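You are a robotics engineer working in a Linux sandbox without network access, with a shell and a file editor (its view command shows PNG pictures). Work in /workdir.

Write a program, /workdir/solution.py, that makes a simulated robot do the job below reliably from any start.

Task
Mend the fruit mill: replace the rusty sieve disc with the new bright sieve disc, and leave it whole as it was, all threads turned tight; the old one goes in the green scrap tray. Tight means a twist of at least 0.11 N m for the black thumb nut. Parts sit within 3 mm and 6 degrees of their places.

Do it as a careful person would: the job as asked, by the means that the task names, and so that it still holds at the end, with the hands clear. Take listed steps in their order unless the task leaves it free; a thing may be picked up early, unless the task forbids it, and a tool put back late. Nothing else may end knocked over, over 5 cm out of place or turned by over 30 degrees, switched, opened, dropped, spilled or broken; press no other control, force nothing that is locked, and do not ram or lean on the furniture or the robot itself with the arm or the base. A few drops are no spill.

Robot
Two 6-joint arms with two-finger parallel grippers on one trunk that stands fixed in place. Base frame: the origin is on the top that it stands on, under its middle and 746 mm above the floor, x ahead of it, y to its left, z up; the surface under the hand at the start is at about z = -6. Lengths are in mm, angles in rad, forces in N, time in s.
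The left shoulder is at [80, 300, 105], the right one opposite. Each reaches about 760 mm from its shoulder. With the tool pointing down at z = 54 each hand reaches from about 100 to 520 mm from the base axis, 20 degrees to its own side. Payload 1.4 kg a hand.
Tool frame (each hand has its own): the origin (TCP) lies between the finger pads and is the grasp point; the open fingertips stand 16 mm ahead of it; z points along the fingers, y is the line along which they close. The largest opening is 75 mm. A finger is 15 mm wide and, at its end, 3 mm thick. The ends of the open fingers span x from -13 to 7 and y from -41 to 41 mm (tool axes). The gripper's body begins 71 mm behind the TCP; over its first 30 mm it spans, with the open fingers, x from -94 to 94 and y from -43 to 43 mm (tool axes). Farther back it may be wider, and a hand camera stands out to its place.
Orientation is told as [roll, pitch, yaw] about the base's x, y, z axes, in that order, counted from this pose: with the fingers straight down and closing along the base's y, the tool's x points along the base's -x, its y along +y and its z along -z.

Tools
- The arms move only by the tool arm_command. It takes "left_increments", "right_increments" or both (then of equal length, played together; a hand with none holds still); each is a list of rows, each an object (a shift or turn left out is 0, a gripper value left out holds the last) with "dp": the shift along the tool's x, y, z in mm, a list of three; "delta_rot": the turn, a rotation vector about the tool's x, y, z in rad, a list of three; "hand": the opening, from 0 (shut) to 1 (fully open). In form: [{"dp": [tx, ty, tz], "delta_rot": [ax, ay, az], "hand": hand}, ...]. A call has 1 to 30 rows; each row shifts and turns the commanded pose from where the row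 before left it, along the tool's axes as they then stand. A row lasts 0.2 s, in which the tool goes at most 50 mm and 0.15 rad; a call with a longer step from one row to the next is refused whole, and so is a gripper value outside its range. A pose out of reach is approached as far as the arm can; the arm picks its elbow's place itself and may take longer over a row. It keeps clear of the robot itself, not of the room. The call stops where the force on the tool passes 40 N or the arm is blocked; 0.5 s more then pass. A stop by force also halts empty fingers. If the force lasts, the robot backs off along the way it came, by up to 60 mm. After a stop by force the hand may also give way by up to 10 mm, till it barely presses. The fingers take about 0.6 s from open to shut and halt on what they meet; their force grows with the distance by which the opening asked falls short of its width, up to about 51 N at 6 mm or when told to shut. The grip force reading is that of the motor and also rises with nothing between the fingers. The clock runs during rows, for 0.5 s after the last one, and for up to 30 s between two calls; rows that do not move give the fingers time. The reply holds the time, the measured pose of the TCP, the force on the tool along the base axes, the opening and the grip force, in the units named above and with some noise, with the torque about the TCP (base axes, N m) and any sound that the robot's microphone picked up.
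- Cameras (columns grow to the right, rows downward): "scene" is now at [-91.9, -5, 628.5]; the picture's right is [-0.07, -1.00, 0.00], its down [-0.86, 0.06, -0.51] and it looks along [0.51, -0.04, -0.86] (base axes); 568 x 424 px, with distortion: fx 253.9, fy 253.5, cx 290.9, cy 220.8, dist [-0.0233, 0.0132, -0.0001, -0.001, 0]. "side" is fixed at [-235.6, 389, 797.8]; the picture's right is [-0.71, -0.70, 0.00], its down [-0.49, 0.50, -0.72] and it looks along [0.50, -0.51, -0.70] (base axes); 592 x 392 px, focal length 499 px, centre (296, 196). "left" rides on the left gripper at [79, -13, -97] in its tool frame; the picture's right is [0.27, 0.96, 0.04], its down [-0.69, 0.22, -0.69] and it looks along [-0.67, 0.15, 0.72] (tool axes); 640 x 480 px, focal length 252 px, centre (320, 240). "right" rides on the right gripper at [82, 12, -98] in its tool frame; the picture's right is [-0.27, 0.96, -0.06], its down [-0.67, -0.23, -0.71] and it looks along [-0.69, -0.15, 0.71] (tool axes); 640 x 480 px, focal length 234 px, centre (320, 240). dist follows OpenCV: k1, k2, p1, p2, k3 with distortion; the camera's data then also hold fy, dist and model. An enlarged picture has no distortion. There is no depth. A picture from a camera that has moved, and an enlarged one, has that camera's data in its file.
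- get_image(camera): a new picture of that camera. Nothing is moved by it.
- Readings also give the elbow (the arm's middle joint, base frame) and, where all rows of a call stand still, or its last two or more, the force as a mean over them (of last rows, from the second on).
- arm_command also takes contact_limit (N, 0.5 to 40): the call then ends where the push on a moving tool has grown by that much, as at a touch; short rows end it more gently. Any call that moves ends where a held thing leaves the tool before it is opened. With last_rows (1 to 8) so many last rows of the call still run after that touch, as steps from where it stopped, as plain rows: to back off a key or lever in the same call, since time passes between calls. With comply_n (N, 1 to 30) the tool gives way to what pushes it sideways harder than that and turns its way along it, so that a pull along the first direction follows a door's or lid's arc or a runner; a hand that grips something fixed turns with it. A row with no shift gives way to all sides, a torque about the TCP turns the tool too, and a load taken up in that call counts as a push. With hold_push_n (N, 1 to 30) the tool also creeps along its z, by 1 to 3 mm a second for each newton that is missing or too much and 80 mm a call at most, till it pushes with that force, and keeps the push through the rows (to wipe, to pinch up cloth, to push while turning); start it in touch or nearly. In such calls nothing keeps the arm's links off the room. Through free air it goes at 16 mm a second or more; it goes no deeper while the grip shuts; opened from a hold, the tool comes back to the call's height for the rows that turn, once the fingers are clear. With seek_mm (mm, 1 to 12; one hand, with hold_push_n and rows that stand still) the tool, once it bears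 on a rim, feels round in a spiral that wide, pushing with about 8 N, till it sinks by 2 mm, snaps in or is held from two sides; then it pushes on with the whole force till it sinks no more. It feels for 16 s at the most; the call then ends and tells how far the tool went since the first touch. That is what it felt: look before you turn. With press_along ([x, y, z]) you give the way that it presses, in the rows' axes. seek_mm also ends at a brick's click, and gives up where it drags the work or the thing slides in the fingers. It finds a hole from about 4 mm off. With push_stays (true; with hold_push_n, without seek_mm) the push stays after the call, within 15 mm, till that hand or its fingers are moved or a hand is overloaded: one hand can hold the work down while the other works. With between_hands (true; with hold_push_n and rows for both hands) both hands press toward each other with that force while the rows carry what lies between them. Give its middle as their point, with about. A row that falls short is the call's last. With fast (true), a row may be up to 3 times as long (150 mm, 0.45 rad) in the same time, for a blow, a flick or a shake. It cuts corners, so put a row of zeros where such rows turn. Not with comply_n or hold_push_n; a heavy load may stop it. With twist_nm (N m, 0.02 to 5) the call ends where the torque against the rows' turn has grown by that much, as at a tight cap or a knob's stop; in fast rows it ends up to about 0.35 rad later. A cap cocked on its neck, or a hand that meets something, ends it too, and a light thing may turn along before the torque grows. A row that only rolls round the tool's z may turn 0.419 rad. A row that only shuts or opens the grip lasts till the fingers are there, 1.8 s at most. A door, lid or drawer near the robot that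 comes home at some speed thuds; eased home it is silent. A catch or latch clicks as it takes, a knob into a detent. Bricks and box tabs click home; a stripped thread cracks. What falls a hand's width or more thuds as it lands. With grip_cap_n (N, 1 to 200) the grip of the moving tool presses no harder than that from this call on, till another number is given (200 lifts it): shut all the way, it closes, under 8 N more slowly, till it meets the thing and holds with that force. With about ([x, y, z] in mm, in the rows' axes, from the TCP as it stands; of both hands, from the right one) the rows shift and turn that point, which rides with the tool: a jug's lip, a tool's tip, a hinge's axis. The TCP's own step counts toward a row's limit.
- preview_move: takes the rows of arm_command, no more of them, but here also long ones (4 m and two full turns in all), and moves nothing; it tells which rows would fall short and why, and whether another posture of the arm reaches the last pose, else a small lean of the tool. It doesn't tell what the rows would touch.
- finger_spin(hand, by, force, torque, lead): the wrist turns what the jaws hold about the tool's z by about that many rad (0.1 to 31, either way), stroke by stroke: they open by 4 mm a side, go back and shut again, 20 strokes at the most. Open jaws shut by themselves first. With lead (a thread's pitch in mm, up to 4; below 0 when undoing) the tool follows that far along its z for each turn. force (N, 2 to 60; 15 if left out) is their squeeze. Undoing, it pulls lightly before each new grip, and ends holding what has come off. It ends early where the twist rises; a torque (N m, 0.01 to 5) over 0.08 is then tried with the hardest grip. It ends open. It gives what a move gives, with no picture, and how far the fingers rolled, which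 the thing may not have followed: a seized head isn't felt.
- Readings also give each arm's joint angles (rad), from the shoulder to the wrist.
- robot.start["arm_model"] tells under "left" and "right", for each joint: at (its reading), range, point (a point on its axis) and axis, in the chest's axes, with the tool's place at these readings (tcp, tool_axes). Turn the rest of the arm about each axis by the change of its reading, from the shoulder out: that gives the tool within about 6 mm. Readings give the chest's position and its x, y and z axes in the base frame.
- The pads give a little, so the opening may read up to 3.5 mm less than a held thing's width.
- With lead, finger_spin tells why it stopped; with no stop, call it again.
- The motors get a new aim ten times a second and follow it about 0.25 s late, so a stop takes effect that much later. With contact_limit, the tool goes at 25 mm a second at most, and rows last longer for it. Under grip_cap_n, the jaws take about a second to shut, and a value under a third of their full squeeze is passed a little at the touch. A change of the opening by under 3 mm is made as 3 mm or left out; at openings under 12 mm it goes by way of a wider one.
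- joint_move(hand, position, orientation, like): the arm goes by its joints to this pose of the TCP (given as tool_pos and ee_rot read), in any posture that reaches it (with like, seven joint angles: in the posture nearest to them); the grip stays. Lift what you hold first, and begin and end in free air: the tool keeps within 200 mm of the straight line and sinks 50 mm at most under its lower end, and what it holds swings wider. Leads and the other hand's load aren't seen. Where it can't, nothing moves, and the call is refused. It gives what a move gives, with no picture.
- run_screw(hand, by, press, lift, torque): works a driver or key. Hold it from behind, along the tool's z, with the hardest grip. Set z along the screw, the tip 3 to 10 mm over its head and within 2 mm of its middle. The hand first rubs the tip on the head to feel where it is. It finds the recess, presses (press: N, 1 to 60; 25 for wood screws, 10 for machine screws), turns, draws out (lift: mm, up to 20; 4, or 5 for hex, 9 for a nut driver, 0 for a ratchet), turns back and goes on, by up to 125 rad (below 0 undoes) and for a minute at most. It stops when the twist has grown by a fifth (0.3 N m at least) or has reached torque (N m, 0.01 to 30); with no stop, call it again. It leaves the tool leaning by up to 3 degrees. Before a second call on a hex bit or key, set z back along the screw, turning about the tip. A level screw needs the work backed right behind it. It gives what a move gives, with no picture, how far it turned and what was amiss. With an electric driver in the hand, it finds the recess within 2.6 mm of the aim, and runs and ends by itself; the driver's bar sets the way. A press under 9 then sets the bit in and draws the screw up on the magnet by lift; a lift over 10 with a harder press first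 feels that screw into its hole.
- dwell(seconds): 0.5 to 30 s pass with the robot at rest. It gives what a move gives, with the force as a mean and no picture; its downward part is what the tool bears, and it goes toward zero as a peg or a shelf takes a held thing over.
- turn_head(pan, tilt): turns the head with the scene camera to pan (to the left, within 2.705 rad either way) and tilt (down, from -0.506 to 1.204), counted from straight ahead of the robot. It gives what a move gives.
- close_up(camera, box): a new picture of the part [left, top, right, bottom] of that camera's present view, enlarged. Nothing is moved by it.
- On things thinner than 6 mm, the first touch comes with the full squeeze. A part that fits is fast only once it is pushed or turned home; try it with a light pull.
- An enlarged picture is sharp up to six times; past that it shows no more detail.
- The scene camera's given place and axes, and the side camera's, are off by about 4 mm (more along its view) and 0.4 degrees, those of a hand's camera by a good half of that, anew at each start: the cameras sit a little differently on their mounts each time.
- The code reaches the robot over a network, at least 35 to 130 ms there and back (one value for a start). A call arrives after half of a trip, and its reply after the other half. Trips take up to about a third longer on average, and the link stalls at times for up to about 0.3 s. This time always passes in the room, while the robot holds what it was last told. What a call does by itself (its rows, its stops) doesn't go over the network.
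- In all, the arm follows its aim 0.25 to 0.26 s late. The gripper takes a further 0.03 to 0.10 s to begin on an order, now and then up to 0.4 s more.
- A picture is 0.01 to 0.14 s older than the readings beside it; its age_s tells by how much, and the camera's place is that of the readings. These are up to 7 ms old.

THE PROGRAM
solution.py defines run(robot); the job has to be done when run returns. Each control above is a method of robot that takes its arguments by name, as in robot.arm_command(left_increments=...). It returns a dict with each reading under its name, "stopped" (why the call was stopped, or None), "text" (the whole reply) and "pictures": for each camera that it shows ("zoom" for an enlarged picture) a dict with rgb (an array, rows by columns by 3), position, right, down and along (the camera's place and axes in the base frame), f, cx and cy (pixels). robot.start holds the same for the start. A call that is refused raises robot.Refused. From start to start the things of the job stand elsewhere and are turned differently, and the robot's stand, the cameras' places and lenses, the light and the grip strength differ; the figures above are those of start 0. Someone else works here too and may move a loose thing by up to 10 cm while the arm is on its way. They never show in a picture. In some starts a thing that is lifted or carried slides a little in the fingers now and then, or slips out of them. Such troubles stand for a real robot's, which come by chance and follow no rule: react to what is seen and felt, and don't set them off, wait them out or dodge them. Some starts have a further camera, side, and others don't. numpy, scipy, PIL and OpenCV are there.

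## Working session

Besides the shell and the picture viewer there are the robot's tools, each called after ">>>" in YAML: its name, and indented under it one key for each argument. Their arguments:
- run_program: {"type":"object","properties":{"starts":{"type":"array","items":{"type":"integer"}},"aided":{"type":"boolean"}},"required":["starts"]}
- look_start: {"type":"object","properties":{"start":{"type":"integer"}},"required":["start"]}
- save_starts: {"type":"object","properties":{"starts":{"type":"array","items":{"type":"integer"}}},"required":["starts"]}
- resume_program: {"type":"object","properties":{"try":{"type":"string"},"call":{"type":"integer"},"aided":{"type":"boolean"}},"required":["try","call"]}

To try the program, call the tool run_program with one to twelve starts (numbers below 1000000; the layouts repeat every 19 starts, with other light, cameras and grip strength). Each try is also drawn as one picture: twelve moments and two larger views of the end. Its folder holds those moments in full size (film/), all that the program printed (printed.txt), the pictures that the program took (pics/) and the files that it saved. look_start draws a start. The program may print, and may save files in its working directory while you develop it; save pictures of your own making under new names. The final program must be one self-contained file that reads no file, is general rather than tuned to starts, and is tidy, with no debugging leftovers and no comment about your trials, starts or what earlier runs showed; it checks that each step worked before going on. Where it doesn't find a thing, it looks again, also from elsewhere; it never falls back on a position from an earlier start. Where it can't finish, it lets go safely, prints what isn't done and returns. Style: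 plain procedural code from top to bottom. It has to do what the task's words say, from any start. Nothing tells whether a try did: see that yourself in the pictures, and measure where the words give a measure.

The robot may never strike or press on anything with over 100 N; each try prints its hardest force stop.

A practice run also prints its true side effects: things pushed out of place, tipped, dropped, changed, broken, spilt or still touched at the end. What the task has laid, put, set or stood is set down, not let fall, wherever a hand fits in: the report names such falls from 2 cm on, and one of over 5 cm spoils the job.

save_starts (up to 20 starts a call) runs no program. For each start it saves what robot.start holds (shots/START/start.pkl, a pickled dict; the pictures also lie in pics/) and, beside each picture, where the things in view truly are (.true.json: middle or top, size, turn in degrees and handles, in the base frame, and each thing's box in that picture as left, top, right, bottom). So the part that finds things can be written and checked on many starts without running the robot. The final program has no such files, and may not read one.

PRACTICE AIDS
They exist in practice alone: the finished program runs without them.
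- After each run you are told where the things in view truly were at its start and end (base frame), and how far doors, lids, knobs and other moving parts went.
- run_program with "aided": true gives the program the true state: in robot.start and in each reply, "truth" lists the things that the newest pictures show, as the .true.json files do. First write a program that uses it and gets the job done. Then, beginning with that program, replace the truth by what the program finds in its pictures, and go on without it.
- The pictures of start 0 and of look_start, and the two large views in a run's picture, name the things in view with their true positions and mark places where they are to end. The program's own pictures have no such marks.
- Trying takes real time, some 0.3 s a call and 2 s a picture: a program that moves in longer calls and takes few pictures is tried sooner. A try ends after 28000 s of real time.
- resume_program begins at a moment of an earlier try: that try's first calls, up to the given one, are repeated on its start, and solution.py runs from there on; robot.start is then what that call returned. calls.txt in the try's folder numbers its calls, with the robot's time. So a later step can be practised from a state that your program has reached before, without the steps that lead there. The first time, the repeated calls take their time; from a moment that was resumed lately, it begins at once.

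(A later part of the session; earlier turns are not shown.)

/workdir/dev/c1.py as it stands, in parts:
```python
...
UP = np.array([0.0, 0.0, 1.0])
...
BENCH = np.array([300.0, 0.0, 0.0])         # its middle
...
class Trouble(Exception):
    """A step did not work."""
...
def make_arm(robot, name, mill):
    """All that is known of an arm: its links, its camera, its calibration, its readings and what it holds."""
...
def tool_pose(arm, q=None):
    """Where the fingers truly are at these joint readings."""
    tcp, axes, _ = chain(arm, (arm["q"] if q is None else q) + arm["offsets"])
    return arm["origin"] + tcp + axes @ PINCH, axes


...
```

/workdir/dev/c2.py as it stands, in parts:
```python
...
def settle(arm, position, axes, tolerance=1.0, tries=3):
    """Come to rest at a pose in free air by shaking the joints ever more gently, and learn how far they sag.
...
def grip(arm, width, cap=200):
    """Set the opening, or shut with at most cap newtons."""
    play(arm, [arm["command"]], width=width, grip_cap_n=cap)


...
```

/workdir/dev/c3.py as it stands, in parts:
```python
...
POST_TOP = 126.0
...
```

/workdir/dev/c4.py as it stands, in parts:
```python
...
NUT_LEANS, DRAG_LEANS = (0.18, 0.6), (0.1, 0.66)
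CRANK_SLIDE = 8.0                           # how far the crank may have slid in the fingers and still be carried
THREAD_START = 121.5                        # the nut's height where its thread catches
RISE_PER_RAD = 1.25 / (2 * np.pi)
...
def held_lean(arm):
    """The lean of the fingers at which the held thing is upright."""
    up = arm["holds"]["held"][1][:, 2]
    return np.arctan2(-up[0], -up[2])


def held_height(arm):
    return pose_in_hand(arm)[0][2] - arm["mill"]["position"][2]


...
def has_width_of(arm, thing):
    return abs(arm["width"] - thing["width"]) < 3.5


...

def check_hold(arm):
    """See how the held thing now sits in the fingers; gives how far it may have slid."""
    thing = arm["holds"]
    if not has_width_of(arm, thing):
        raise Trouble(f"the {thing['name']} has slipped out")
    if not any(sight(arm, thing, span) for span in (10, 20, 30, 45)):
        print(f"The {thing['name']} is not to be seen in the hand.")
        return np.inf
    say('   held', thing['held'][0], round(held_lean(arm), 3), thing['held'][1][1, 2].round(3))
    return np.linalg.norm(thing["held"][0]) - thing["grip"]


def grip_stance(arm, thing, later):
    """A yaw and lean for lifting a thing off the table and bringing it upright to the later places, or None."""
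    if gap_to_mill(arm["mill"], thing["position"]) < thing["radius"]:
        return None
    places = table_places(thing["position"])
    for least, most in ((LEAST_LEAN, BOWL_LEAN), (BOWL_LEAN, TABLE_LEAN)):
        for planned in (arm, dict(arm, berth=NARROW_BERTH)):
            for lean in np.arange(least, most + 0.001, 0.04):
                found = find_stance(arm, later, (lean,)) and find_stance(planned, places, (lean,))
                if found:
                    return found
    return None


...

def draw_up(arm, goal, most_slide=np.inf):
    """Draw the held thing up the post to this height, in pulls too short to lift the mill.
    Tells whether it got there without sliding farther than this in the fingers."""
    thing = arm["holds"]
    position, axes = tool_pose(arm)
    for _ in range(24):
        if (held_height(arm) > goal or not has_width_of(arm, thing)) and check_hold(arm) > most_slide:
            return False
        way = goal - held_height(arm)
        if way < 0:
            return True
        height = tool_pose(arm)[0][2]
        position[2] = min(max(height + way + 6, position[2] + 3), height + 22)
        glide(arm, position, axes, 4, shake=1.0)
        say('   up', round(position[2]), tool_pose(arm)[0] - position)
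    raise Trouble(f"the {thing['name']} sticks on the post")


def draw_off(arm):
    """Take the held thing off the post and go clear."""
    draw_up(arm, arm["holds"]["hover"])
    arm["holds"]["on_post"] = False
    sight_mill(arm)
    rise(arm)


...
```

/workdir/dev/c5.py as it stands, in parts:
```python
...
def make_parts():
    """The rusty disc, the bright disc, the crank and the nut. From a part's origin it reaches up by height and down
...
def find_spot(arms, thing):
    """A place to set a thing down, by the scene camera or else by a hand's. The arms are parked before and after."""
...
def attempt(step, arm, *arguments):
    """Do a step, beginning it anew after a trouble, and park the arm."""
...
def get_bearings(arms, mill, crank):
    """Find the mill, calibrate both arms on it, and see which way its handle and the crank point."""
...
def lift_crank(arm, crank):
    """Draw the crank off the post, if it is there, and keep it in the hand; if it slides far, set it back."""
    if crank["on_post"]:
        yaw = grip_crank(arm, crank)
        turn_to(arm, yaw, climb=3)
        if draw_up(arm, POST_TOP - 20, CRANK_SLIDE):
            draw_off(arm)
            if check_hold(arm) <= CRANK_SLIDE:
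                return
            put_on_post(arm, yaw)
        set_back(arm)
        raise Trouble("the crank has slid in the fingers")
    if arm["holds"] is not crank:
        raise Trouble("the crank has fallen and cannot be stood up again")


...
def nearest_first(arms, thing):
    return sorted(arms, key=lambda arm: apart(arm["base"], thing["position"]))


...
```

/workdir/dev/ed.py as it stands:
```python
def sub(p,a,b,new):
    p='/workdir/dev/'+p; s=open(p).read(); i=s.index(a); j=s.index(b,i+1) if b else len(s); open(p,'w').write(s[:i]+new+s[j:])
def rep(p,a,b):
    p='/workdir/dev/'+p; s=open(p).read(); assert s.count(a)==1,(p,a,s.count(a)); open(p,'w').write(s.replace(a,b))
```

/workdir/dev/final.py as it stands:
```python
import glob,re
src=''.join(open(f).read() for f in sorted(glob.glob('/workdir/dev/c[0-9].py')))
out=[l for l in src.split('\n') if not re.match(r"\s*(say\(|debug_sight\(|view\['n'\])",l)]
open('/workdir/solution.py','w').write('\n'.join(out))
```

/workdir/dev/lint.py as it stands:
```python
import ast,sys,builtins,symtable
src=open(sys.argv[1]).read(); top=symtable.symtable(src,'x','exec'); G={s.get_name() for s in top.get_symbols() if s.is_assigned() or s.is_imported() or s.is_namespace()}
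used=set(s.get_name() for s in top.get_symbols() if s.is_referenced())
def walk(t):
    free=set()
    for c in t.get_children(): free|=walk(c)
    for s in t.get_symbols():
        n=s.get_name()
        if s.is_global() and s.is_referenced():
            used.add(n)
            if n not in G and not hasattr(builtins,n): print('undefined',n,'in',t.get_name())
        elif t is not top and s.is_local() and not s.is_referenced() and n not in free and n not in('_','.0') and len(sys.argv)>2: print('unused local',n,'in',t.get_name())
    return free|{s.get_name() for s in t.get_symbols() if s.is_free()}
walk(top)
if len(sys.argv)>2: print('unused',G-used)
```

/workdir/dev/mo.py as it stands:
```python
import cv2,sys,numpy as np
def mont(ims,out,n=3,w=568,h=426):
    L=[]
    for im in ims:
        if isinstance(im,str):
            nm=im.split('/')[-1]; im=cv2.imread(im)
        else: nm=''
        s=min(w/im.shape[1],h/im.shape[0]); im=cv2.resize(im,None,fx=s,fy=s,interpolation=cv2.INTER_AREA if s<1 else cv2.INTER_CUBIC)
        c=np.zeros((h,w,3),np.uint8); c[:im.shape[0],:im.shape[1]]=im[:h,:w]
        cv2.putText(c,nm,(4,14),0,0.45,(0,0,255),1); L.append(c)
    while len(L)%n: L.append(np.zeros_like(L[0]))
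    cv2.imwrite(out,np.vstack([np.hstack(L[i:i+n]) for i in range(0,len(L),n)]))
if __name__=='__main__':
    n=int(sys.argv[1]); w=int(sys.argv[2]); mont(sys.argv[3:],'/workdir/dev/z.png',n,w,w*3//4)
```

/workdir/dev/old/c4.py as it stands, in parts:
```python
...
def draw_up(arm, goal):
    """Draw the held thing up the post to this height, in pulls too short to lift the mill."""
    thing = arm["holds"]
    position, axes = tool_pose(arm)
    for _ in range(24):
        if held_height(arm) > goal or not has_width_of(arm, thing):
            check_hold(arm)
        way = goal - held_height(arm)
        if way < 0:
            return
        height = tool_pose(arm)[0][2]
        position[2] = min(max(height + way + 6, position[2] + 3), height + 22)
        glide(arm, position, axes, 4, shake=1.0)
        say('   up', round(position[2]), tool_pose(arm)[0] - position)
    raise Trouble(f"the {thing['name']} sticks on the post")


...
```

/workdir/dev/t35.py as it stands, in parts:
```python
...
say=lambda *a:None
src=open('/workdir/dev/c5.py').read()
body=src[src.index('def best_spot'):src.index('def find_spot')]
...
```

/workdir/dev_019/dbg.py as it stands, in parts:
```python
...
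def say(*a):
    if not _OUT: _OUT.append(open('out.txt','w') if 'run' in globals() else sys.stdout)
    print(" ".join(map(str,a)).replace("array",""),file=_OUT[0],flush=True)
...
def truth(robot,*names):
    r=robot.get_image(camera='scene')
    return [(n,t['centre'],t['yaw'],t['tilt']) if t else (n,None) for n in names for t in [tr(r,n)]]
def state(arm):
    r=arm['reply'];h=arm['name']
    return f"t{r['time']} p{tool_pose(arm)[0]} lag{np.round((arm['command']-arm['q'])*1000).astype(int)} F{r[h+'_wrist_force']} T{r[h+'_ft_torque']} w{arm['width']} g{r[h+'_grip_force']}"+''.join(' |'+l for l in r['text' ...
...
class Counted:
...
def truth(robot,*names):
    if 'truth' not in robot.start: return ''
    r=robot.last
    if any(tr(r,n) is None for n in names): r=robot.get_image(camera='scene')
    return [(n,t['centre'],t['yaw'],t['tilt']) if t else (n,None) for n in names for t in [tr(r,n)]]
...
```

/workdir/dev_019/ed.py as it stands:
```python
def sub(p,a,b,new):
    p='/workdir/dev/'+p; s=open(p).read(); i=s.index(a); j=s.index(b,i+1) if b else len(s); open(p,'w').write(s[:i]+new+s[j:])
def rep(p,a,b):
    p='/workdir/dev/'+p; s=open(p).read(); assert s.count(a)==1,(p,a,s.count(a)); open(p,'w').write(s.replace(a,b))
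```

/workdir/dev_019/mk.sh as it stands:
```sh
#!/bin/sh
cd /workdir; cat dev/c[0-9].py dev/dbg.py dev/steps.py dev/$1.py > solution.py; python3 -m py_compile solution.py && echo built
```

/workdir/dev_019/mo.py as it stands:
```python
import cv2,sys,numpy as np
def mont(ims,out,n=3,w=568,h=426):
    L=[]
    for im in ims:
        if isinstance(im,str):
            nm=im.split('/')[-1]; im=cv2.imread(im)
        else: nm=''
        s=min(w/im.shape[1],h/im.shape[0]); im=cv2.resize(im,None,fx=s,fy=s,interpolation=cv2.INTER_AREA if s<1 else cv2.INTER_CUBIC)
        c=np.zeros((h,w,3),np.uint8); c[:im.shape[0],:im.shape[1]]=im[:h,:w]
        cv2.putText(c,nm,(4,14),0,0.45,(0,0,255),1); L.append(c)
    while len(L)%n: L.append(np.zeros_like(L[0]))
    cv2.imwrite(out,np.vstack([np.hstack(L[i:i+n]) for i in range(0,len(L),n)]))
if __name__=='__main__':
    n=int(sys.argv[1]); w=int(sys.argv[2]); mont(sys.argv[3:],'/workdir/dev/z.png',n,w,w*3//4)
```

View /workdir/dev/z.png

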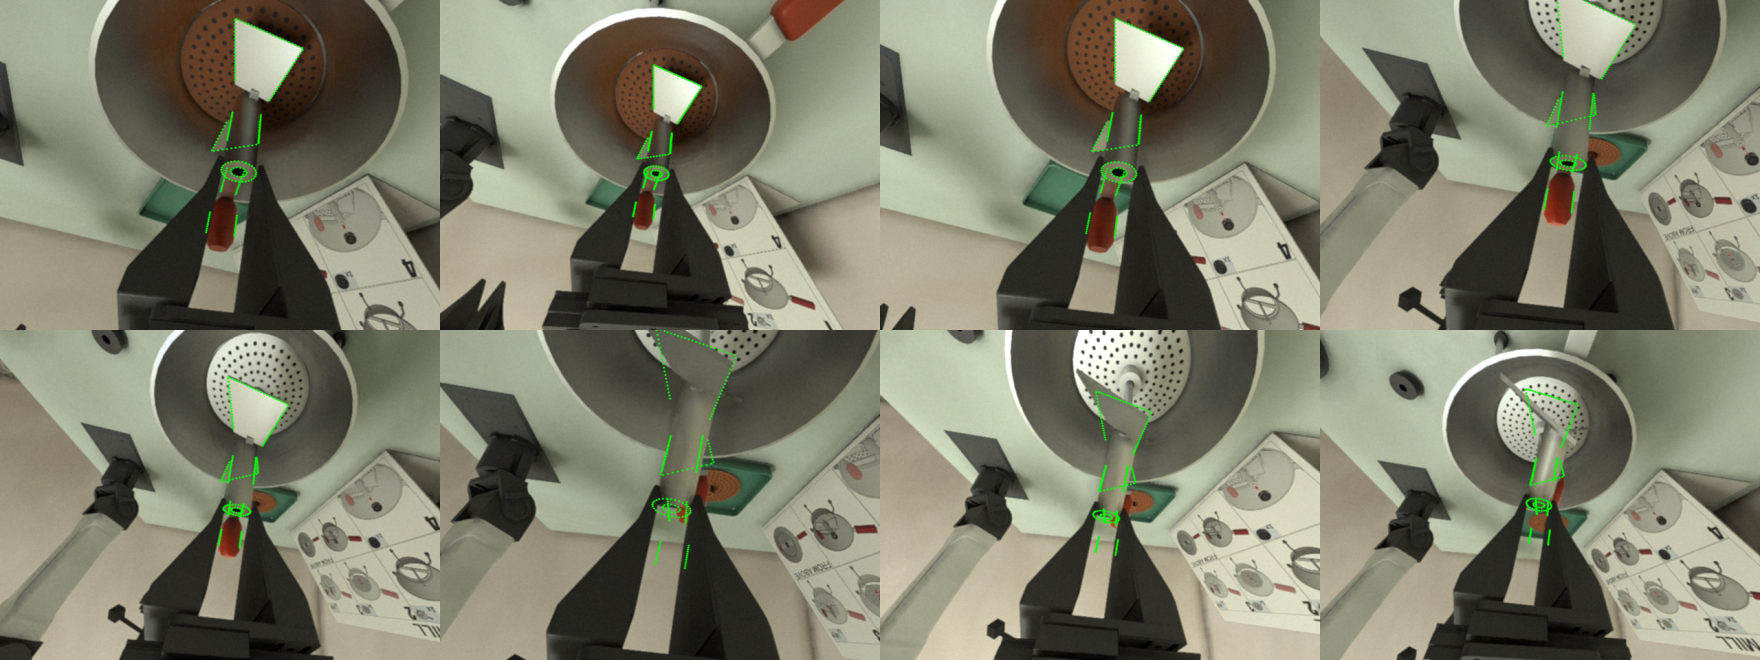

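```bash
cd /workdir && python3 - <<'EOF'
exec(open('/workdir/dev/ed.py').read())
sub('c4.py','def check_hold','def grip_stance','''def check_hold(arm):
    """See how the held thing now sits in the fingers; tells whether it could be seen."""
    thing = arm["holds"]
    if not has_width_of(arm, thing):
        raise Trouble(f"the {thing['name']} has slipped out")
    seen = any(sight(arm, thing, span) for span in (10, 20, 30, 45))
    if not seen:
        print(f"The {thing['name']} is felt in the hand but not seen.")
    say('   held', thing['held'][0], round(held_lean(arm), 3), thing['held'][1][1, 2].round(3))
    return seen


def has_slid(thing):
    return np.linalg.norm(thing["held"][0]) > thing["grip"] + 8


''')
rep('c4.py','''def draw_up(arm, goal, most_slide=np.inf):
    """Draw the held thing up the post to this height, in pulls too short to lift the mill.
    Tells whether it got there without sliding farther than this in the fingers."""
''','''def draw_up(arm, goal, wary=False):
    """Draw the held thing up the post to this height, in pulls too short to lift the mill; tells whether it got there.
    If wary, stop as soon as it may have slid in the fingers."""
''')
rep('c4.py','''        if (held_height(arm) > goal or not has_width_of(arm, thing)) and check_hold(arm) > most_slide:
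            return False
''','''        if held_height(arm) > goal or not has_width_of(arm, thing):
            firm = check_hold(arm) and not has_slid(thing)
            if wary and not firm:
                return False
''')
rep('c4.py','''CRANK_SLIDE = 8.0                           # how far the crank may have slid in the fingers and still be carried
''','')
rep('c5.py','''        if draw_up(arm, POST_TOP - 20, CRANK_SLIDE):
            draw_off(arm)
            if check_hold(arm) <= CRANK_SLIDE:
''','''        if draw_up(arm, POST_TOP - 20, wary=True):
            draw_off(arm)
            check_hold(arm)
            if not has_slid(crank):
''')
EOF
cat > dev/e26.py <<'EOF'
_glide=glide; _has=has_slid; _sight=sight; PLAN={}
import inspect
def glide(arm,*a,**k):
    t=arm['holds']
    if inspect.stack()[1].function=='draw_up' and t['name']=='crank' and PLAN.get('slide'):
        s=PLAN.pop('slide'); p,A=tool_pose(arm); top=p+UP*(s-held_height(arm)+t['seat'])
        grip(arm,30); _glide(arm,top,A,4,shake=1.0); settle(arm,top,A); grip(arm,t['width']-7); say('INJECT slide',s,held_height(arm)-t['seat'],state(arm))
        return
    _glide(arm,*a,**k)
def has_slid(t):
    if t['name']=='crank' and (PLAN.get('blind')=='always' or PLAN.get('blind')=='post' and t['on_post']): return False
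    r=_has(t)
    if r: PLAN.pop('blind',None)
    return r
def sight(arm,t,span):
    if arm['holds'] is t and PLAN.get('unseen',0)>0: PLAN['unseen']-=1; return False
    return _sight(arm,t,span)
def run(robot):
    robot=Counted(robot)
    mill = dict(name="mill", position=BENCH, handle=0.0, lost=False)
    arms = [make_arm(robot, name, mill) for name in ("left", "right")]
    rusty, bright, crank, nut = make_parts()
    get_bearings(arms, mill, crank); holder=arms[0]; turner = nearest_first(arms, mill)[0]
    attempt(take_nut_off, turner, nut, find_spot([turner], nut))
    for plan in (dict(slide=38),dict(unseen=4),dict(slide=25,unseen=4),dict(slide=20,blind='post'),dict(slide=30,blind='always'),dict(slide=37,blind='post')):
        PLAN.clear(); PLAN.update(plan); print('--',plan); say('PLAN',plan)
        attempt(lift_crank,holder,crank)
        attempt(put_crank_back,holder,crank); print(truth(robot,'crank','steel'))
EOF
dev/mk.sh e26
```

```text
built
```

>>> run_program:
  starts: [3007,3003,2010]
  aided: true

```text
start 3007: the program ran to its end; ended at 1359 s after 716 calls; force stops 0; side effects: none; picture: runs/051_start3007/film.png
truly, at the start (base frame, mm): steel fruit mill middle [310.0, 12.0, 62.0], turned -95.0 degrees; bright sieve disc middle [323.0, 295.0, 17.0], turned 77.0 degrees; paddle crank middle [305.0, -43.0, 88.0], turned -95.0 degrees; black thumb nut middle [307.0, -30.0, 121.0], turned -178.0 degrees; rusty sieve disc middle [307.0, -30.0, 42.0], turned -95.0 degrees; scrap top [380.0, -329.0, 3.0], turned -91.0 degrees; green scrap tray middle [380.0, -329.0, 10.0], turned -91.0 degrees; sieve board middle [306.0, 309.0, 4.0], turned -88.0 degrees; fruit mill leaflet middle [641.0, -283.0, 132.0],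 turned -87.0 degrees
truly, at the end (base frame, mm): steel fruit mill middle [311.0, 11.0, 62.0], turned -95.0 degrees; bright sieve disc middle [323.0, 295.0, 17.0], turned 77.0 degrees; paddle crank middle [306.0, -44.0, 88.0], turned -95.0 degrees; black thumb nut middle [133.0, -5.0, 6.0], turned 15.0 degrees; rusty sieve disc middle [307.0, -31.0, 42.0], turned -95.0 degrees; scrap top [380.0, -329.0, 3.0], turned -91.0 degrees; sieve board middle [306.0, 309.0, 4.0], turned -88.0 degrees; green scrap tray middle [380.0, -329.0, 10.0], turned -91.0 degrees
-- {'slide': 38}
Trouble: the crank has slid in the fingers.
[('crank', [306.0, -44.0, 88.0], -94.0, 1), ('steel', [311.0, 11.0, 62.0], -95.0, 0)]
-- {'unseen': 4}
The crank is felt in the hand but not seen.
Trouble: the crank has slid in the fingers.
[('crank', [306.0, -44.0, 88.0], -94.0, 1), ('steel', [311.0, 11.0, 62.0], -95.0, 0)]
-- {'slide': 25, 'unseen': 4}
The crank is felt in the hand but not seen.
Trouble: the crank has slid in the fingers.
[('crank', [307.0, -44.0, 88.0], -94.0, 1), ('steel', [311.0, 11.0, 62.0], -95.0, 0)]
-- {'slide': 20, 'blind': 'post'}
Trouble: the crank has slid in the fingers.
[('crank', [306.0, -44.0, 88.0], -95.0, 1), ('steel', [311.0, 11.0, 62.0], -95.0, 0)]
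-- {'slide': 30, 'blind': 'always'}
[('crank', [306.0, -44.0, 88.0], -95.0, 1), ('steel', [311.0, 11.0, 62.0], -95.0, 0)]
-- {'slide': 37, 'blind': 'post'}
Trouble: the crank has slid in the fingers.
[('crank', [306.0, -44.0, 88.0], -95.0, 1), ('steel', [311.0, 11.0, 62.0], -95.0, 0)]

start 3003: the program ran to its end; ended at 1355 s after 719 calls; force stops 0; side effects: none; picture: runs/051_start3003/film.png
truly, at the start (base frame, mm): steel fruit mill middle [261.0, 45.0, 59.0], turned -116.0 degrees; bright sieve disc middle [304.0, 334.0, 14.0], turned 88.0 degrees; paddle crank middle [237.0, -5.0, 84.0], turned -116.0 degrees; black thumb nut middle [243.0, 7.0, 117.0], turned -116.0 degrees; rusty sieve disc middle [243.0, 7.0, 39.0], turned -116.0 degrees; scrap top [419.0, -267.0, 0.0], turned -73.0 degrees; green scrap tray middle [419.0, -267.0, 7.0], turned -73.0 degrees; sieve board middle [325.0, 330.0, 0.0], turned -102.0 degrees; fruit mill leaflet middle [636.0, -262.0, 128.0], turned -82.0 degrees
truly, at the end (base frame, mm): steel fruit mill middle [260.0, 44.0, 59.0], turned -116.0 degrees; bright sieve disc middle [304.0, 334.0, 14.0], turned 88.0 degrees; paddle crank middle [237.0, -5.0, 84.0], turned -115.0 degrees; black thumb nut middle [465.0, 254.0, 3.0], turned -89.0 degrees; rusty sieve disc middle [242.0, 7.0, 39.0], turned -116.0 degrees; scrap top [419.0, -267.0, 0.0], turned -73.0 degrees; sieve board middle [325.0, 330.0, 0.0], turned -102.0 degrees; green scrap tray middle [419.0, -267.0, 7.0], turned -73.0 degrees
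-- {'slide': 38}
Trouble: the crank has slid in the fingers.
[('crank', [237.0, -5.0, 84.0], -116.0, 1), ('steel', [260.0, 44.0, 59.0], -115.0, 0)]
-- {'unseen': 4}
The crank is felt in the hand but not seen.
Trouble: the crank has slid in the fingers.
[('crank', [237.0, -5.0, 84.0], -116.0, 0), ('steel', [260.0, 44.0, 59.0], -116.0, 0)]
-- {'slide': 25, 'unseen': 4}
The crank is felt in the hand but not seen.
Trouble: the crank has slid in the fingers.
[('crank', [237.0, -5.0, 84.0], -116.0, 1), ('steel', [260.0, 44.0, 59.0], -116.0, 0)]
-- {'slide': 20, 'blind': 'post'}
Trouble: the crank has slid in the fingers.
[('crank', [237.0, -5.0, 84.0], -115.0, 1), ('steel', [260.0, 44.0, 59.0], -116.0, 0)]
-- {'slide': 30, 'blind': 'always'}
[('crank', [237.0, -5.0, 84.0], -115.0, 1), ('steel', [260.0, 44.0, 59.0], -116.0, 0)]
-- {'slide': 37, 'blind': 'post'}
Trouble: the crank has slid in the fingers.
[('crank', [237.0, -5.0, 84.0], -115.0, 1), ('steel', [260.0, 44.0, 59.0], -116.0, 0)]

start 2010: the program ran to its end; ended at 1544 s after 811 calls; force stops 0; side effects: none; picture: runs/051_start2010/film.png
truly, at the start (base frame, mm): steel fruit mill middle [329.0, -20.0, 53.0], turned -58.0 degrees; bright sieve disc middle [288.0, 321.0, 8.0], turned -95.0 degrees; paddle crank middle [358.0, -67.0, 79.0], turned -58.0 degrees; black thumb nut middle [351.0, -56.0, 113.0], turned 155.0 degrees; rusty sieve disc middle [351.0, -56.0, 33.0], turned -58.0 degrees; scrap top [398.0, -328.0, -6.0], turned -65.0 degrees; green scrap tray middle [398.0, -328.0, 1.0], turned -65.0 degrees; sieve board middle [280.0, 311.0, -5.0], turned -107.0 degrees; fruit mill leaflet middle [663.0, -298.0, 123.0], turned -85.0 degrees
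truly, at the end (base frame, mm): steel fruit mill middle [329.0, -20.0, 53.0], turned -58.0 degrees; bright sieve disc middle [288.0, 321.0, 8.0], turned -95.0 degrees; paddle crank middle [358.0, -67.0, 79.0], turned -59.0 degrees; black thumb nut middle [145.0, -6.0, -3.0], turned 8.0 degrees; rusty sieve disc middle [351.0, -56.0, 33.0], turned -58.0 degrees; scrap top [398.0, -328.0, -6.0], turned -65.0 degrees; sieve board middle [280.0, 311.0, -5.0], turned -107.0 degrees; green scrap tray middle [398.0, -328.0, 1.0], turned -65.0 degrees
-- {'slide': 38}
Trouble: the crank has slid in the fingers.
Trouble: the crank has slid in the fingers.
[('crank', [358.0, -67.0, 79.0], -58.0, 1), ('steel', [329.0, -20.0, 53.0], -58.0, 0)]
-- {'unseen': 4}
The crank is felt in the hand but not seen.
Trouble: the crank has slid in the fingers.
Trouble: the crank has slid in the fingers.
[('crank', [358.0, -67.0, 79.0], -59.0, 1), ('steel', [329.0, -20.0, 53.0], -58.0, 0)]
-- {'slide': 25, 'unseen': 4}
The crank is felt in the hand but not seen.
Trouble: the crank has slid in the fingers.
[('crank', [358.0, -66.0, 79.0], -56.0, 1), ('steel', [329.0, -20.0, 53.0], -58.0, 0)]
-- {'slide': 20, 'blind': 'post'}
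Trouble: the crank has slid in the fingers.
Trouble: the left arm was stopped: stopped in row 8 (left hand): the held thing left the tool; the commanded pose is now the measured one.
[('crank', [358.0, -67.0, 79.0], -59.0, 1), ('steel', [329.0, -20.0, 53.0], -58.0, 0)]
-- {'slide': 30, 'blind': 'always'}
Trouble: the left arm was stopped: stopped in row 8 (left hand): the held thing left the tool; the commanded pose is now the measured one.
[('crank', [358.0, -67.0, 79.0], -59.0, 1), ('steel', [329.0, -20.0, 53.0], -58.0, 0)]
-- {'slide': 37, 'blind': 'post'}
Trouble: the crank has slid in the fingers.
[('crank', [358.0, -67.0, 79.0], -59.0, 1), ('steel', [329.0, -20.0, 53.0], -58.0, 0)]
```

```bash
cd /workdir && python3 - <<'EOF'
exec(open('/workdir/dev/ed.py').read())
s=open('/workdir/dev/c5.py').read()
if 'the crank has slid in the fingers' in s:
    rep('c5.py','the crank has slid in the fingers','the crank does not sit firmly in the fingers')
EOF
python3 dev/final.py && python3 dev/lint.py solution.py && python3 -m py_compile solution.py && diff dev/final_v6.py.txt solution.py; cp solution.py dev/final_v7.py.txt; md5sum solution.py; grep -n -E "say\(|truth|open\(|pickle|debug" solution.py; ls runs | tail -5
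```

```text
716c716,717
<     """The pose of the lower end of the crank's sleeve, with x toward the knob, or None."""
---
>     """The pose of the lower end of the crank's sleeve, with x toward the knob, or None.
>     A crank that has slid far in the fingers may have tipped between them too."""
724,725c725,729
<     starts = [(position + axes[:, 2] * higher, axes @ turn(UP * yaw))
<               for higher in np.arange(3, -span - 1, -3) for yaw in (0, -0.12, 0.12, -0.24, 0.24)]
---
>     angles = (0, -0.12, 0.12, -0.24, 0.24)
>     pinch = position + axes[:, 2] * crank["grip"]
>     turns = [axes @ turn([0, tip, 0]) @ turn(UP * yaw) for tip in (angles if span > 30 else [0]) for yaw in angles]
>     starts = [(pinch + turned[:, 2] * (higher - crank["grip"]), turned)
>               for higher in np.arange(3, -span - 1, -3) for turned in turns]
1030c1034
<     """See how the held thing now sits in the fingers."""
---
>     """See how the held thing now sits in the fingers; tells whether it could be seen."""
1034,1035c1038,1045
<     if not any(sight(arm, thing, span) for span in (10, 20, 30)):
<         print(f"The {thing['name']} is not to be seen in the hand; going by how it was gripped.")
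---
>     seen = any(sight(arm, thing, span) for span in (10, 20, 30, 45))
>     if not seen:
>         print(f"The {thing['name']} is felt in the hand but not seen.")
>     return seen
> 
> 
> def has_slid(thing):
>     return np.linalg.norm(thing["held"][0]) > thing["grip"] + 8
1184,1185c1194,1196
< def draw_up(arm, goal):
<     """Draw the held thing up the post to this height, in pulls too short to lift the mill."""
---
> def draw_up(arm, goal, wary=False):
>     """Draw the held thing up the post to this height, in pulls too short to lift the mill; tells whether it got there.
>     If wary, stop as soon as it may have slid in the fingers."""
1190c1201,1203
<             check_hold(arm)
---
>             firm = check_hold(arm) and not has_slid(thing)
>             if wary and not firm:
>                 return False
1193c1206
<             return
---
>             return True
1207a1221,1226
> def set_back(arm):
>     """Feel down the post with the held thing, however it sits in the fingers, and leave it there."""
>     touch_down(arm, *tool_pose(arm), held_height(arm) - arm["holds"]["seat"] + 10)
>     withdraw(arm)
> 
> 
1504,1507d1522
< def has_slid(crank):
<     return np.linalg.norm(crank["held"][0]) > crank["grip"] + 8
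< 
< 
1513,1514c1528
<         draw_up(arm, POST_TOP - 20)
<         if not has_slid(crank):
---
>         if draw_up(arm, POST_TOP - 20, wary=True):
1516,1520c1530,1535
<         if has_slid(crank):
<             if not crank["on_post"]:
<                 put_on_post(arm, yaw)
<             slide_down(arm, yaw)
<             raise Trouble("the crank has slid in the fingers")
---
>             check_hold(arm)
>             if not has_slid(crank):
>                 return
>             put_on_post(arm, yaw)
>         set_back(arm)
>         raise Trouble("the crank does not sit firmly in the fingers")
fe37291ac936f5c713354000aa6782a2  solution.py
049_start3009
049_start3010
051_start2010
051_start3003
051_start3007
```

>>> run_program:
  starts: [3011,3012,3013,3014,3015,3016,3017,3018,3019,3020]
  aided: false

```text
start 3011: the program ran to its end; ended at 1085 s after 500 calls; force stops 0; side effects: none; picture: runs/052_start3011/film.png
truly, at the start (base frame, mm): steel fruit mill middle [228.0, 88.0, 57.0], turned -70.0 degrees; bright sieve disc middle [219.0, 403.0, 12.0], turned 135.0 degrees; paddle crank middle [247.0, 36.0, 82.0], turned -70.0 degrees; black thumb nut middle [242.0, 48.0, 115.0], turned -70.0 degrees; rusty sieve disc middle [242.0, 48.0, 37.0], turned -70.0 degrees; scrap top [334.0, -231.0, -2.0], turned -91.0 degrees; green scrap tray middle [334.0, -231.0, 5.0], turned -91.0 degrees; fruit mill leaflet middle [551.0, -167.0, 126.0], turned -90.0 degrees; sieve board middle [233.0, 394.0, -2.0], turned -109.0 degrees
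truly, at the end (base frame, mm): steel fruit mill middle [229.0, 87.0, 57.0], turned -70.0 degrees; bright sieve disc middle [244.0, 48.0, 37.0], turned -67.0 degrees; paddle crank middle [248.0, 35.0, 82.0], turned -70.0 degrees; black thumb nut middle [243.0, 47.0, 115.0], turned -8.0 degrees; rusty sieve disc middle [341.0, -233.0, 7.0], turned -117.0 degrees; scrap top [334.0, -231.0, -2.0], turned -91.0 degrees; sieve board middle [233.0, 394.0, -2.0], turned -109.0 degrees; green scrap tray middle [334.0, -231.0, 5.0], turned -91.0 degrees
The mill is mended; its nut was turned tight with about 0.27 N m.

start 3012: the program ran to its end; ended at 1033 s after 496 calls; force stops 0; side effects: none; picture: runs/052_start3012/film.png
truly, at the start (base frame, mm): steel fruit mill middle [315.0, 32.0, 58.0], turned -106.0 degrees; bright sieve disc middle [342.0, 329.0, 13.0], turned -178.0 degrees; paddle crank middle [300.0, -21.0, 83.0], turned -106.0 degrees; black thumb nut middle [304.0, -8.0, 118.0], turned -132.0 degrees; rusty sieve disc middle [304.0, -8.0, 38.0], turned -106.0 degrees; scrap top [362.0, -238.0, -1.0], turned -88.0 degrees; sieve board middle [342.0, 308.0, -1.0], turned -88.0 degrees; green scrap tray middle [362.0, -238.0, 6.0], turned -88.0 degrees; fruit mill leaflet middle [615.0, -246.0, 127.0], turned -81.0 degrees
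truly, at the end (base frame, mm): steel fruit mill middle [315.0, 31.0, 58.0], turned -105.0 degrees; bright sieve disc middle [304.0, -10.0, 38.0], turned 41.0 degrees; paddle crank middle [301.0, -22.0, 83.0], turned -104.0 degrees; black thumb nut middle [304.0, -10.0, 116.0], turned -32.0 degrees; rusty sieve disc middle [362.0, -243.0, 8.0], turned -148.0 degrees; scrap top [362.0, -238.0, -1.0], turned -88.0 degrees; sieve board middle [342.0, 308.0, -1.0], turned -88.0 degrees; green scrap tray middle [362.0, -238.0, 6.0], turned -88.0 degrees
Trouble: the left arm was stopped: stopped in row 7 (left hand): the held thing left the tool; the commanded pose is now the measured one.
The mill is mended; its nut was turned tight with about 0.23 N m.

start 3013: the program ran to its end; ended at 1009 s after 482 calls; force stops 0; side effects: none; picture: runs/052_start3013/film.png
truly, at the start (base frame, mm): steel fruit mill middle [187.0, 25.0, 56.0], turned -93.0 degrees; bright sieve disc middle [351.0, 310.0, 11.0], turned 143.0 degrees; paddle crank middle [184.0, -30.0, 82.0], turned -93.0 degrees; black thumb nut middle [185.0, -17.0, 116.0], turned 168.0 degrees; rusty sieve disc middle [185.0, -17.0, 36.0], turned -93.0 degrees; scrap top [234.0, -337.0, -3.0], turned -66.0 degrees; sieve board middle [359.0, 291.0, -2.0], turned -130.0 degrees; fruit mill leaflet middle [488.0, -389.0, 126.0], turned -102.0 degrees; green scrap tray middle [234.0, -337.0, 4.0], turned -66.0 degrees
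truly, at the end (base frame, mm): steel fruit mill middle [187.0, 23.0, 56.0], turned -94.0 degrees; bright sieve disc middle [184.0, -19.0, 36.0], turned 111.0 degrees; paddle crank middle [183.0, -32.0, 82.0], turned -94.0 degrees; black thumb nut middle [184.0, -19.0, 114.0], turned 74.0 degrees; rusty sieve disc middle [235.0, -343.0, 6.0], turned 141.0 degrees; scrap top [234.0, -337.0, -3.0], turned -66.0 degrees; green scrap tray middle [234.0, -337.0, 4.0], turned -66.0 degrees; fruit mill leaflet middle [488.0, -389.0, 126.0], turned -102.0 degrees; sieve board middle [359.0, 291.0, -2.0], turned -130.0 degrees
The mill is mended; its nut was turned tight with about 0.26 N m.

start 3014: the program ran to its end; ended at 1123 s after 526 calls; force stops 0; side effects: none; picture: runs/052_start3014/film.png
truly, at the start (base frame, mm): steel fruit mill middle [236.0, 15.0, 61.0], turned -90.0 degrees; bright sieve disc middle [256.0, 337.0, 16.0], turned 160.0 degrees; paddle crank middle [236.0, -40.0, 86.0], turned -90.0 degrees; black thumb nut middle [236.0, -27.0, 120.0], turned -31.0 degrees; rusty sieve disc middle [236.0, -27.0, 41.0], turned -90.0 degrees; scrap top [248.0, -295.0, 2.0], turned -91.0 degrees; fruit mill leaflet middle [542.0, -262.0, 130.0], turned -89.0 degrees; sieve board middle [271.0, 329.0, 2.0], turned -89.0 degrees; green scrap tray middle [248.0, -295.0, 9.0], turned -91.0 degrees
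truly, at the end (base frame, mm): steel fruit mill middle [236.0, 13.0, 61.0], turned -89.0 degrees; bright sieve disc middle [237.0, -29.0, 41.0], turned 81.0 degrees; paddle crank middle [237.0, -42.0, 86.0], turned -90.0 degrees; black thumb nut middle [237.0, -29.0, 119.0], turned 40.0 degrees; rusty sieve disc middle [249.0, -301.0, 11.0], turned 166.0 degrees; scrap top [248.0, -295.0, 2.0], turned -91.0 degrees; sieve board middle [271.0, 329.0, 2.0], turned -89.0 degrees; green scrap tray middle [248.0, -295.0, 9.0], turned -91.0 degrees; fruit mill leaflet middle [561.0, -291.0, 130.0], turned -94.0 degrees
Trouble: the bright disc is not where it was.
The mill is mended; its nut was turned tight with about 0.22 N m.

start 3015: the program ran to its end; ended at 986 s after 476 calls; force stops 0; side effects: none; picture: runs/052_start3015/film.png
truly, at the start (base frame, mm): steel fruit mill middle [247.0, 15.0, 61.0], turned -81.0 degrees; bright sieve disc middle [378.0, 317.0, 16.0], turned -32.0 degrees; paddle crank middle [256.0, -40.0, 86.0], turned -81.0 degrees; black thumb nut middle [254.0, -27.0, 121.0], turned -122.0 degrees; rusty sieve disc middle [254.0, -27.0, 41.0], turned -81.0 degrees; scrap top [307.0, -290.0, 2.0], turned -80.0 degrees; sieve board middle [368.0, 331.0, 2.0], turned -93.0 degrees; green scrap tray middle [307.0, -290.0, 9.0], turned -80.0 degrees; fruit mill leaflet middle [583.0, -245.0, 130.0], turned -93.0 degrees
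truly, at the end (base frame, mm): steel fruit mill middle [247.0, 13.0, 61.0], turned -81.0 degrees; bright sieve disc middle [254.0, -29.0, 41.0], turned 179.0 degrees; paddle crank middle [256.0, -41.0, 86.0], turned -80.0 degrees; black thumb nut middle [254.0, -28.0, 119.0], turned -25.0 degrees; rusty sieve disc middle [306.0, -294.0, 11.0], turned -145.0 degrees; scrap top [307.0, -290.0, 2.0], turned -80.0 degrees; green scrap tray middle [307.0, -290.0, 9.0], turned -80.0 degrees; sieve board middle [368.0, 331.0, 2.0], turned -93.0 degrees
The mill is mended; its nut was turned tight with about 0.26 N m.

start 3016: the program ran to its end; ended at 1028 s after 498 calls; force stops 0; side effects: none; picture: runs/052_start3016/film.png
truly, at the start (base frame, mm): steel fruit mill middle [201.0, 16.0, 60.0], turned -84.0 degrees; bright sieve disc middle [328.0, 350.0, 15.0], turned -166.0 degrees; paddle crank middle [206.0, -39.0, 86.0], turned -84.0 degrees; black thumb nut middle [205.0, -26.0, 118.0], turned -84.0 degrees; rusty sieve disc middle [205.0, -26.0, 40.0], turned -84.0 degrees; scrap top [291.0, -229.0, 1.0], turned -84.0 degrees; sieve board middle [333.0, 337.0, 2.0], turned -91.0 degrees; fruit mill leaflet middle [550.0, -252.0, 130.0], turned -88.0 degrees; green scrap tray middle [291.0, -229.0, 8.0], turned -84.0 degrees
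truly, at the end (base frame, mm): steel fruit mill middle [201.0, 14.0, 60.0], turned -83.0 degrees; bright sieve disc middle [207.0, -28.0, 40.0], turned 151.0 degrees; paddle crank middle [208.0, -41.0, 86.0], turned -83.0 degrees; black thumb nut middle [206.0, -28.0, 118.0], turned -16.0 degrees; rusty sieve disc middle [293.0, -229.0, 10.0], turned -169.0 degrees; scrap top [291.0, -229.0, 1.0], turned -84.0 degrees; sieve board middle [333.0, 337.0, 2.0], turned -91.0 degrees; green scrap tray middle [291.0, -229.0, 8.0], turned -84.0 degrees; fruit mill leaflet middle [550.0, -252.0, 130.0], turned -88.0 degrees
The mill is mended; its nut was turned tight with about 0.27 N m.

start 3017: the program ran to its end; ended at 1129 s after 549 calls; force stops 0; side effects: none; picture: runs/052_start3017/film.png
truly, at the start (base frame, mm): steel fruit mill middle [329.0, -20.0, 53.0], turned -58.0 degrees; bright sieve disc middle [288.0, 321.0, 8.0], turned -95.0 degrees; paddle crank middle [358.0, -67.0, 79.0], turned -58.0 degrees; black thumb nut middle [351.0, -56.0, 113.0], turned 155.0 degrees; rusty sieve disc middle [351.0, -56.0, 33.0], turned -58.0 degrees; scrap top [398.0, -328.0, -6.0], turned -65.0 degrees; green scrap tray middle [398.0, -328.0, 1.0], turned -65.0 degrees; sieve board middle [280.0, 311.0, -5.0], turned -107.0 degrees; fruit mill leaflet middle [663.0, -298.0, 123.0], turned -85.0 degrees
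truly, at the end (base frame, mm): steel fruit mill middle [330.0, -21.0, 53.0], turned -58.0 degrees; bright sieve disc middle [352.0, -57.0, 33.0], turned -154.0 degrees; paddle crank middle [359.0, -67.0, 79.0], turned -57.0 degrees; black thumb nut middle [352.0, -57.0, 111.0], turned 60.0 degrees; rusty sieve disc middle [400.0, -331.0, 3.0], turned -107.0 degrees; scrap top [398.0, -328.0, -6.0], turned -65.0 degrees; sieve board middle [280.0, 311.0, -5.0], turned -107.0 degrees; green scrap tray middle [398.0, -328.0, 1.0], turned -65.0 degrees
Trouble: the left arm was stopped: stopped in row 10 (left hand): the held thing left the tool; the commanded pose is now the measured one.
The mill is mended; its nut was turned tight with about 0.28 N m.

start 3018: the program ran to its end; ended at 1115 s after 502 calls; force stops 0; side effects: none; picture: runs/052_start3018/film.png
truly, at the start (base frame, mm): steel fruit mill middle [328.0, 9.0, 55.0], turned -89.0 degrees; bright sieve disc middle [346.0, 327.0, 10.0], turned -15.0 degrees; paddle crank middle [329.0, -46.0, 80.0], turned -89.0 degrees; black thumb nut middle [329.0, -33.0, 113.0], turned -89.0 degrees; rusty sieve disc middle [329.0, -33.0, 35.0], turned -89.0 degrees; scrap top [300.0, -306.0, -4.0], turned -60.0 degrees; sieve board middle [340.0, 341.0, -4.0], turned -89.0 degrees; green scrap tray middle [300.0, -306.0, 3.0], turned -60.0 degrees; fruit mill leaflet middle [583.0, -254.0, 125.0], turned -86.0 degrees
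truly, at the end (base frame, mm): steel fruit mill middle [328.0, 7.0, 55.0], turned -89.0 degrees; bright sieve disc middle [330.0, -35.0, 35.0], turned -121.0 degrees; paddle crank middle [329.0, -48.0, 80.0], turned -90.0 degrees; black thumb nut middle [329.0, -35.0, 113.0], turned -22.0 degrees; rusty sieve disc middle [298.0, -309.0, 5.0], turned -158.0 degrees; scrap top [301.0, -306.0, -4.0], turned -60.0 degrees; green scrap tray middle [301.0, -306.0, 3.0], turned -60.0 degrees; sieve board middle [340.0, 341.0, -4.0], turned -89.0 degrees
The mill is mended; its nut was turned tight with about 0.41 N m.

start 3019: the program ran to its end; ended at 1051 s after 500 calls; force stops 0; side effects: none; picture: runs/052_start3019/film.png
truly, at the start (base frame, mm): steel fruit mill middle [309.0, 80.0, 61.0], turned -114.0 degrees; bright sieve disc middle [443.0, 285.0, 16.0], turned 31.0 degrees; paddle crank middle [286.0, 30.0, 86.0], turned -114.0 degrees; black thumb nut middle [292.0, 42.0, 119.0], turned 106.0 degrees; rusty sieve disc middle [292.0, 42.0, 41.0], turned -114.0 degrees; scrap top [300.0, -267.0, 2.0], turned -120.0 degrees; sieve board middle [435.0, 305.0, 2.0], turned -121.0 degrees; green scrap tray middle [300.0, -267.0, 9.0], turned -120.0 degrees; fruit mill leaflet middle [570.0, -269.0, 130.0], turned -94.0 degrees
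truly, at the end (base frame, mm): steel fruit mill middle [308.0, 80.0, 61.0], turned -114.0 degrees; bright sieve disc middle [291.0, 42.0, 41.0], turned -91.0 degrees; paddle crank middle [286.0, 30.0, 86.0], turned -113.0 degrees; black thumb nut middle [291.0, 41.0, 119.0], turned -5.0 degrees; rusty sieve disc middle [301.0, -272.0, 11.0], turned -172.0 degrees; scrap top [300.0, -267.0, 2.0], turned -120.0 degrees; green scrap tray middle [300.0, -267.0, 9.0], turned -120.0 degrees; sieve board middle [435.0, 305.0, 2.0], turned -121.0 degrees; fruit mill leaflet middle [570.0, -269.0, 130.0], turned -94.0 degrees
The mill is mended; its nut was turned tight with about 0.26 N m.

start 3020: the program ran to its end; ended at 1107 s after 526 calls; force stops 0; side effects: none; picture: runs/052_start3020/film.png
truly, at the start (base frame, mm): steel fruit mill middle [331.0, 10.0, 59.0], turned -113.0 degrees; bright sieve disc middle [303.0, 320.0, 14.0], turned 0.0 degrees; paddle crank middle [310.0, -41.0, 85.0], turned -113.0 degrees; black thumb nut middle [315.0, -29.0, 117.0], turned -113.0 degrees; rusty sieve disc middle [315.0, -29.0, 39.0], turned -113.0 degrees; scrap top [372.0, -292.0, 0.0], turned -122.0 degrees; green scrap tray middle [372.0, -292.0, 7.0], turned -122.0 degrees; sieve board middle [280.0, 320.0, 1.0], turned -49.0 degrees; fruit mill leaflet middle [639.0, -212.0, 129.0], turned -81.0 degrees
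truly, at the end (base frame, mm): steel fruit mill middle [331.0, 8.0, 59.0], turned -112.0 degrees; bright sieve disc middle [315.0, -30.0, 39.0], turned -100.0 degrees; paddle crank middle [311.0, -43.0, 85.0], turned -111.0 degrees; black thumb nut middle [315.0, -31.0, 117.0], turned -48.0 degrees; rusty sieve disc middle [374.0, -293.0, 9.0], turned -157.0 degrees; scrap top [372.0, -292.0, 0.0], turned -122.0 degrees; sieve board middle [280.0, 321.0, 1.0], turned -49.0 degrees; green scrap tray middle [372.0, -292.0, 7.0], turned -122.0 degrees
The mill is mended; its nut was turned tight with about 0.31 N m.
```

View /workdir/runs/052_start3014/film.png

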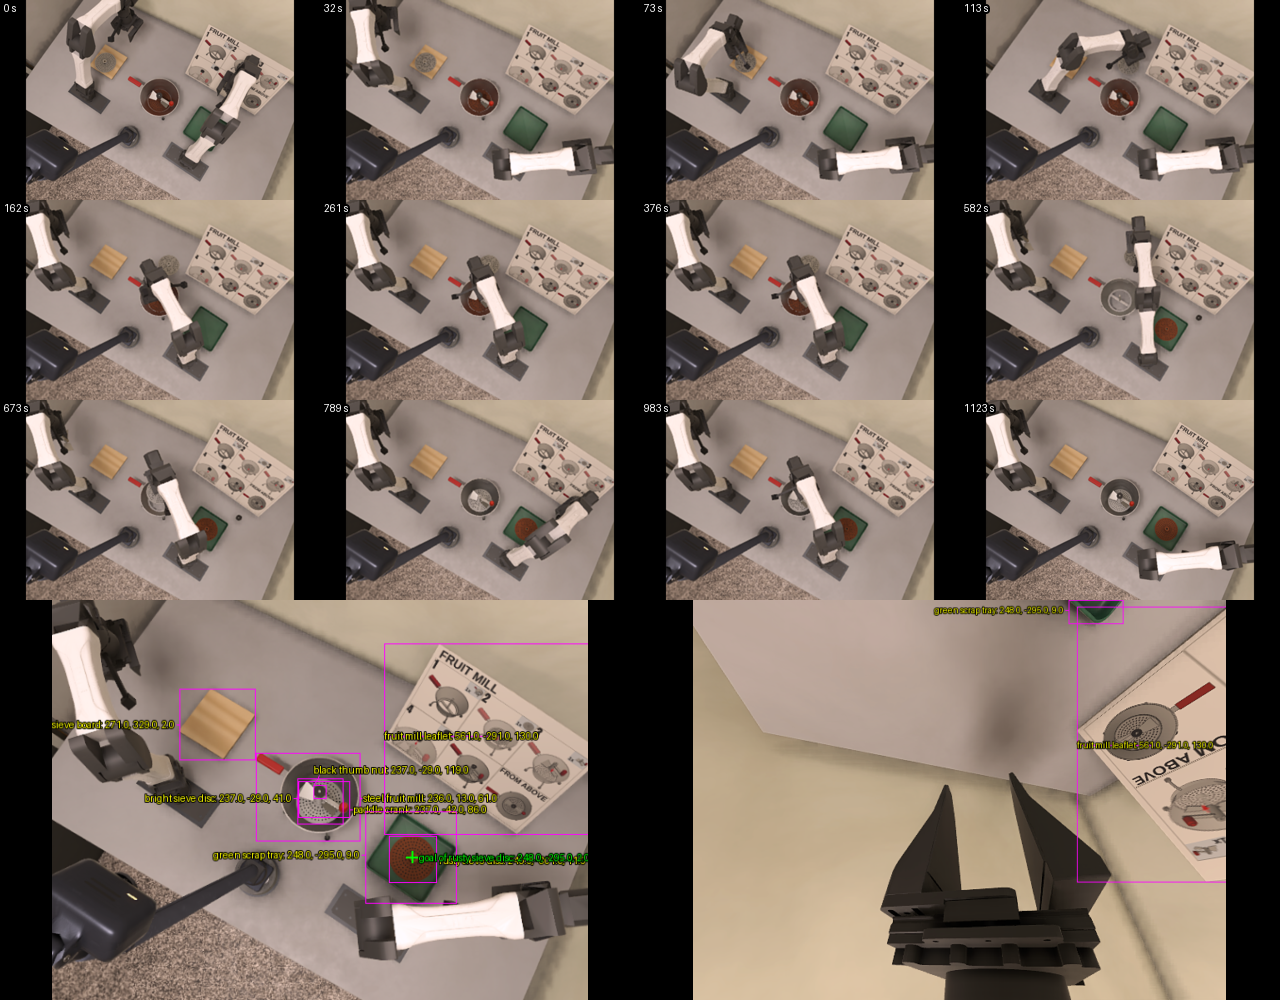

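```bash
cd /workdir/runs/052_start3014 && ls film; python3 - <<'EOF'
import json,glob
o=[]
for f in sorted(glob.glob('pics/*_zoom.json')):
    d=json.load(open(f)); k=int(f[5:8])
    if 44<k<110 or 210<k<440: o.append(f"{k}:{[round(x) for x in d['position']]}".replace(' ',''))
print(' '.join(o))
EOF
```

```text
00_0s.png
01_32s.png
02_73s.png
03_113s.png
04_162s.png
05_261s.png
06_376s.png
07_582s.png
08_673s.png
09_789s.png
10_983s.png
11_1123s.png
45:[127,-1,252] 51:[150,281,281] 55:[92,284,266] 60:[216,243,163] 65:[217,239,131] 69:[217,239,110] 77:[316,104,261] 92:[337,91,135] 99:[129,-34,272] 103:[158,26,237] 104:[158,26,237] 215:[313,-107,225] 216:[313,-107,225] 221:[286,-366,274] 234:[305,-369,137] 239:[221,88,278] 243:[221,79,237] 244:[221,79,237] 253:[220,79,229] 255:[220,80,250] 256:[220,80,250] 259:[220,90,271] 263:[95,-293,262] 266:[167,-130,262] 269:[169,-124,216] 270:[169,-124,216] 283:[168,-124,218] 284:[168,-124,218] 289:[175,-212,263] 297:[174,-214,87] 301:[173,-215,127] 307:[266,-107,270] 311:[380,-58,144] 318:[287,-112,261] 323:[396,-29,131] 326:[397,-27,92] 329:[397,-27,73] 337:[359,-86,245] 350:[367,-75,107] 355:[373,-66,152] 358:[371,-68,110] 361:[371,-67,90] 369:[175,-118,267] 370:[175,-118,267] 373:[172,-118,228] 374:[172,-118,228] 388:[171,-121,224] 389:[171,-121,224] 395:[216,94,278] 396:[216,94,278] 401:[219,87,235] 402:[219,87,235] 418:[214,86,226] 419:[214,86,226] 424:[222,-346,279] 428:[297,-371,150] 432:[298,-370,113] 435:[298,-370,94]
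```

```bash
cd /workdir/runs/052_start3014 && python3 /workdir/dev/mo.py 3 560 film/02_73s.png film/03_113s.png film/04_162s.png film/07_582s.png film/08_673s.png pics/092_zoom.png
```

```text
(no output)
```

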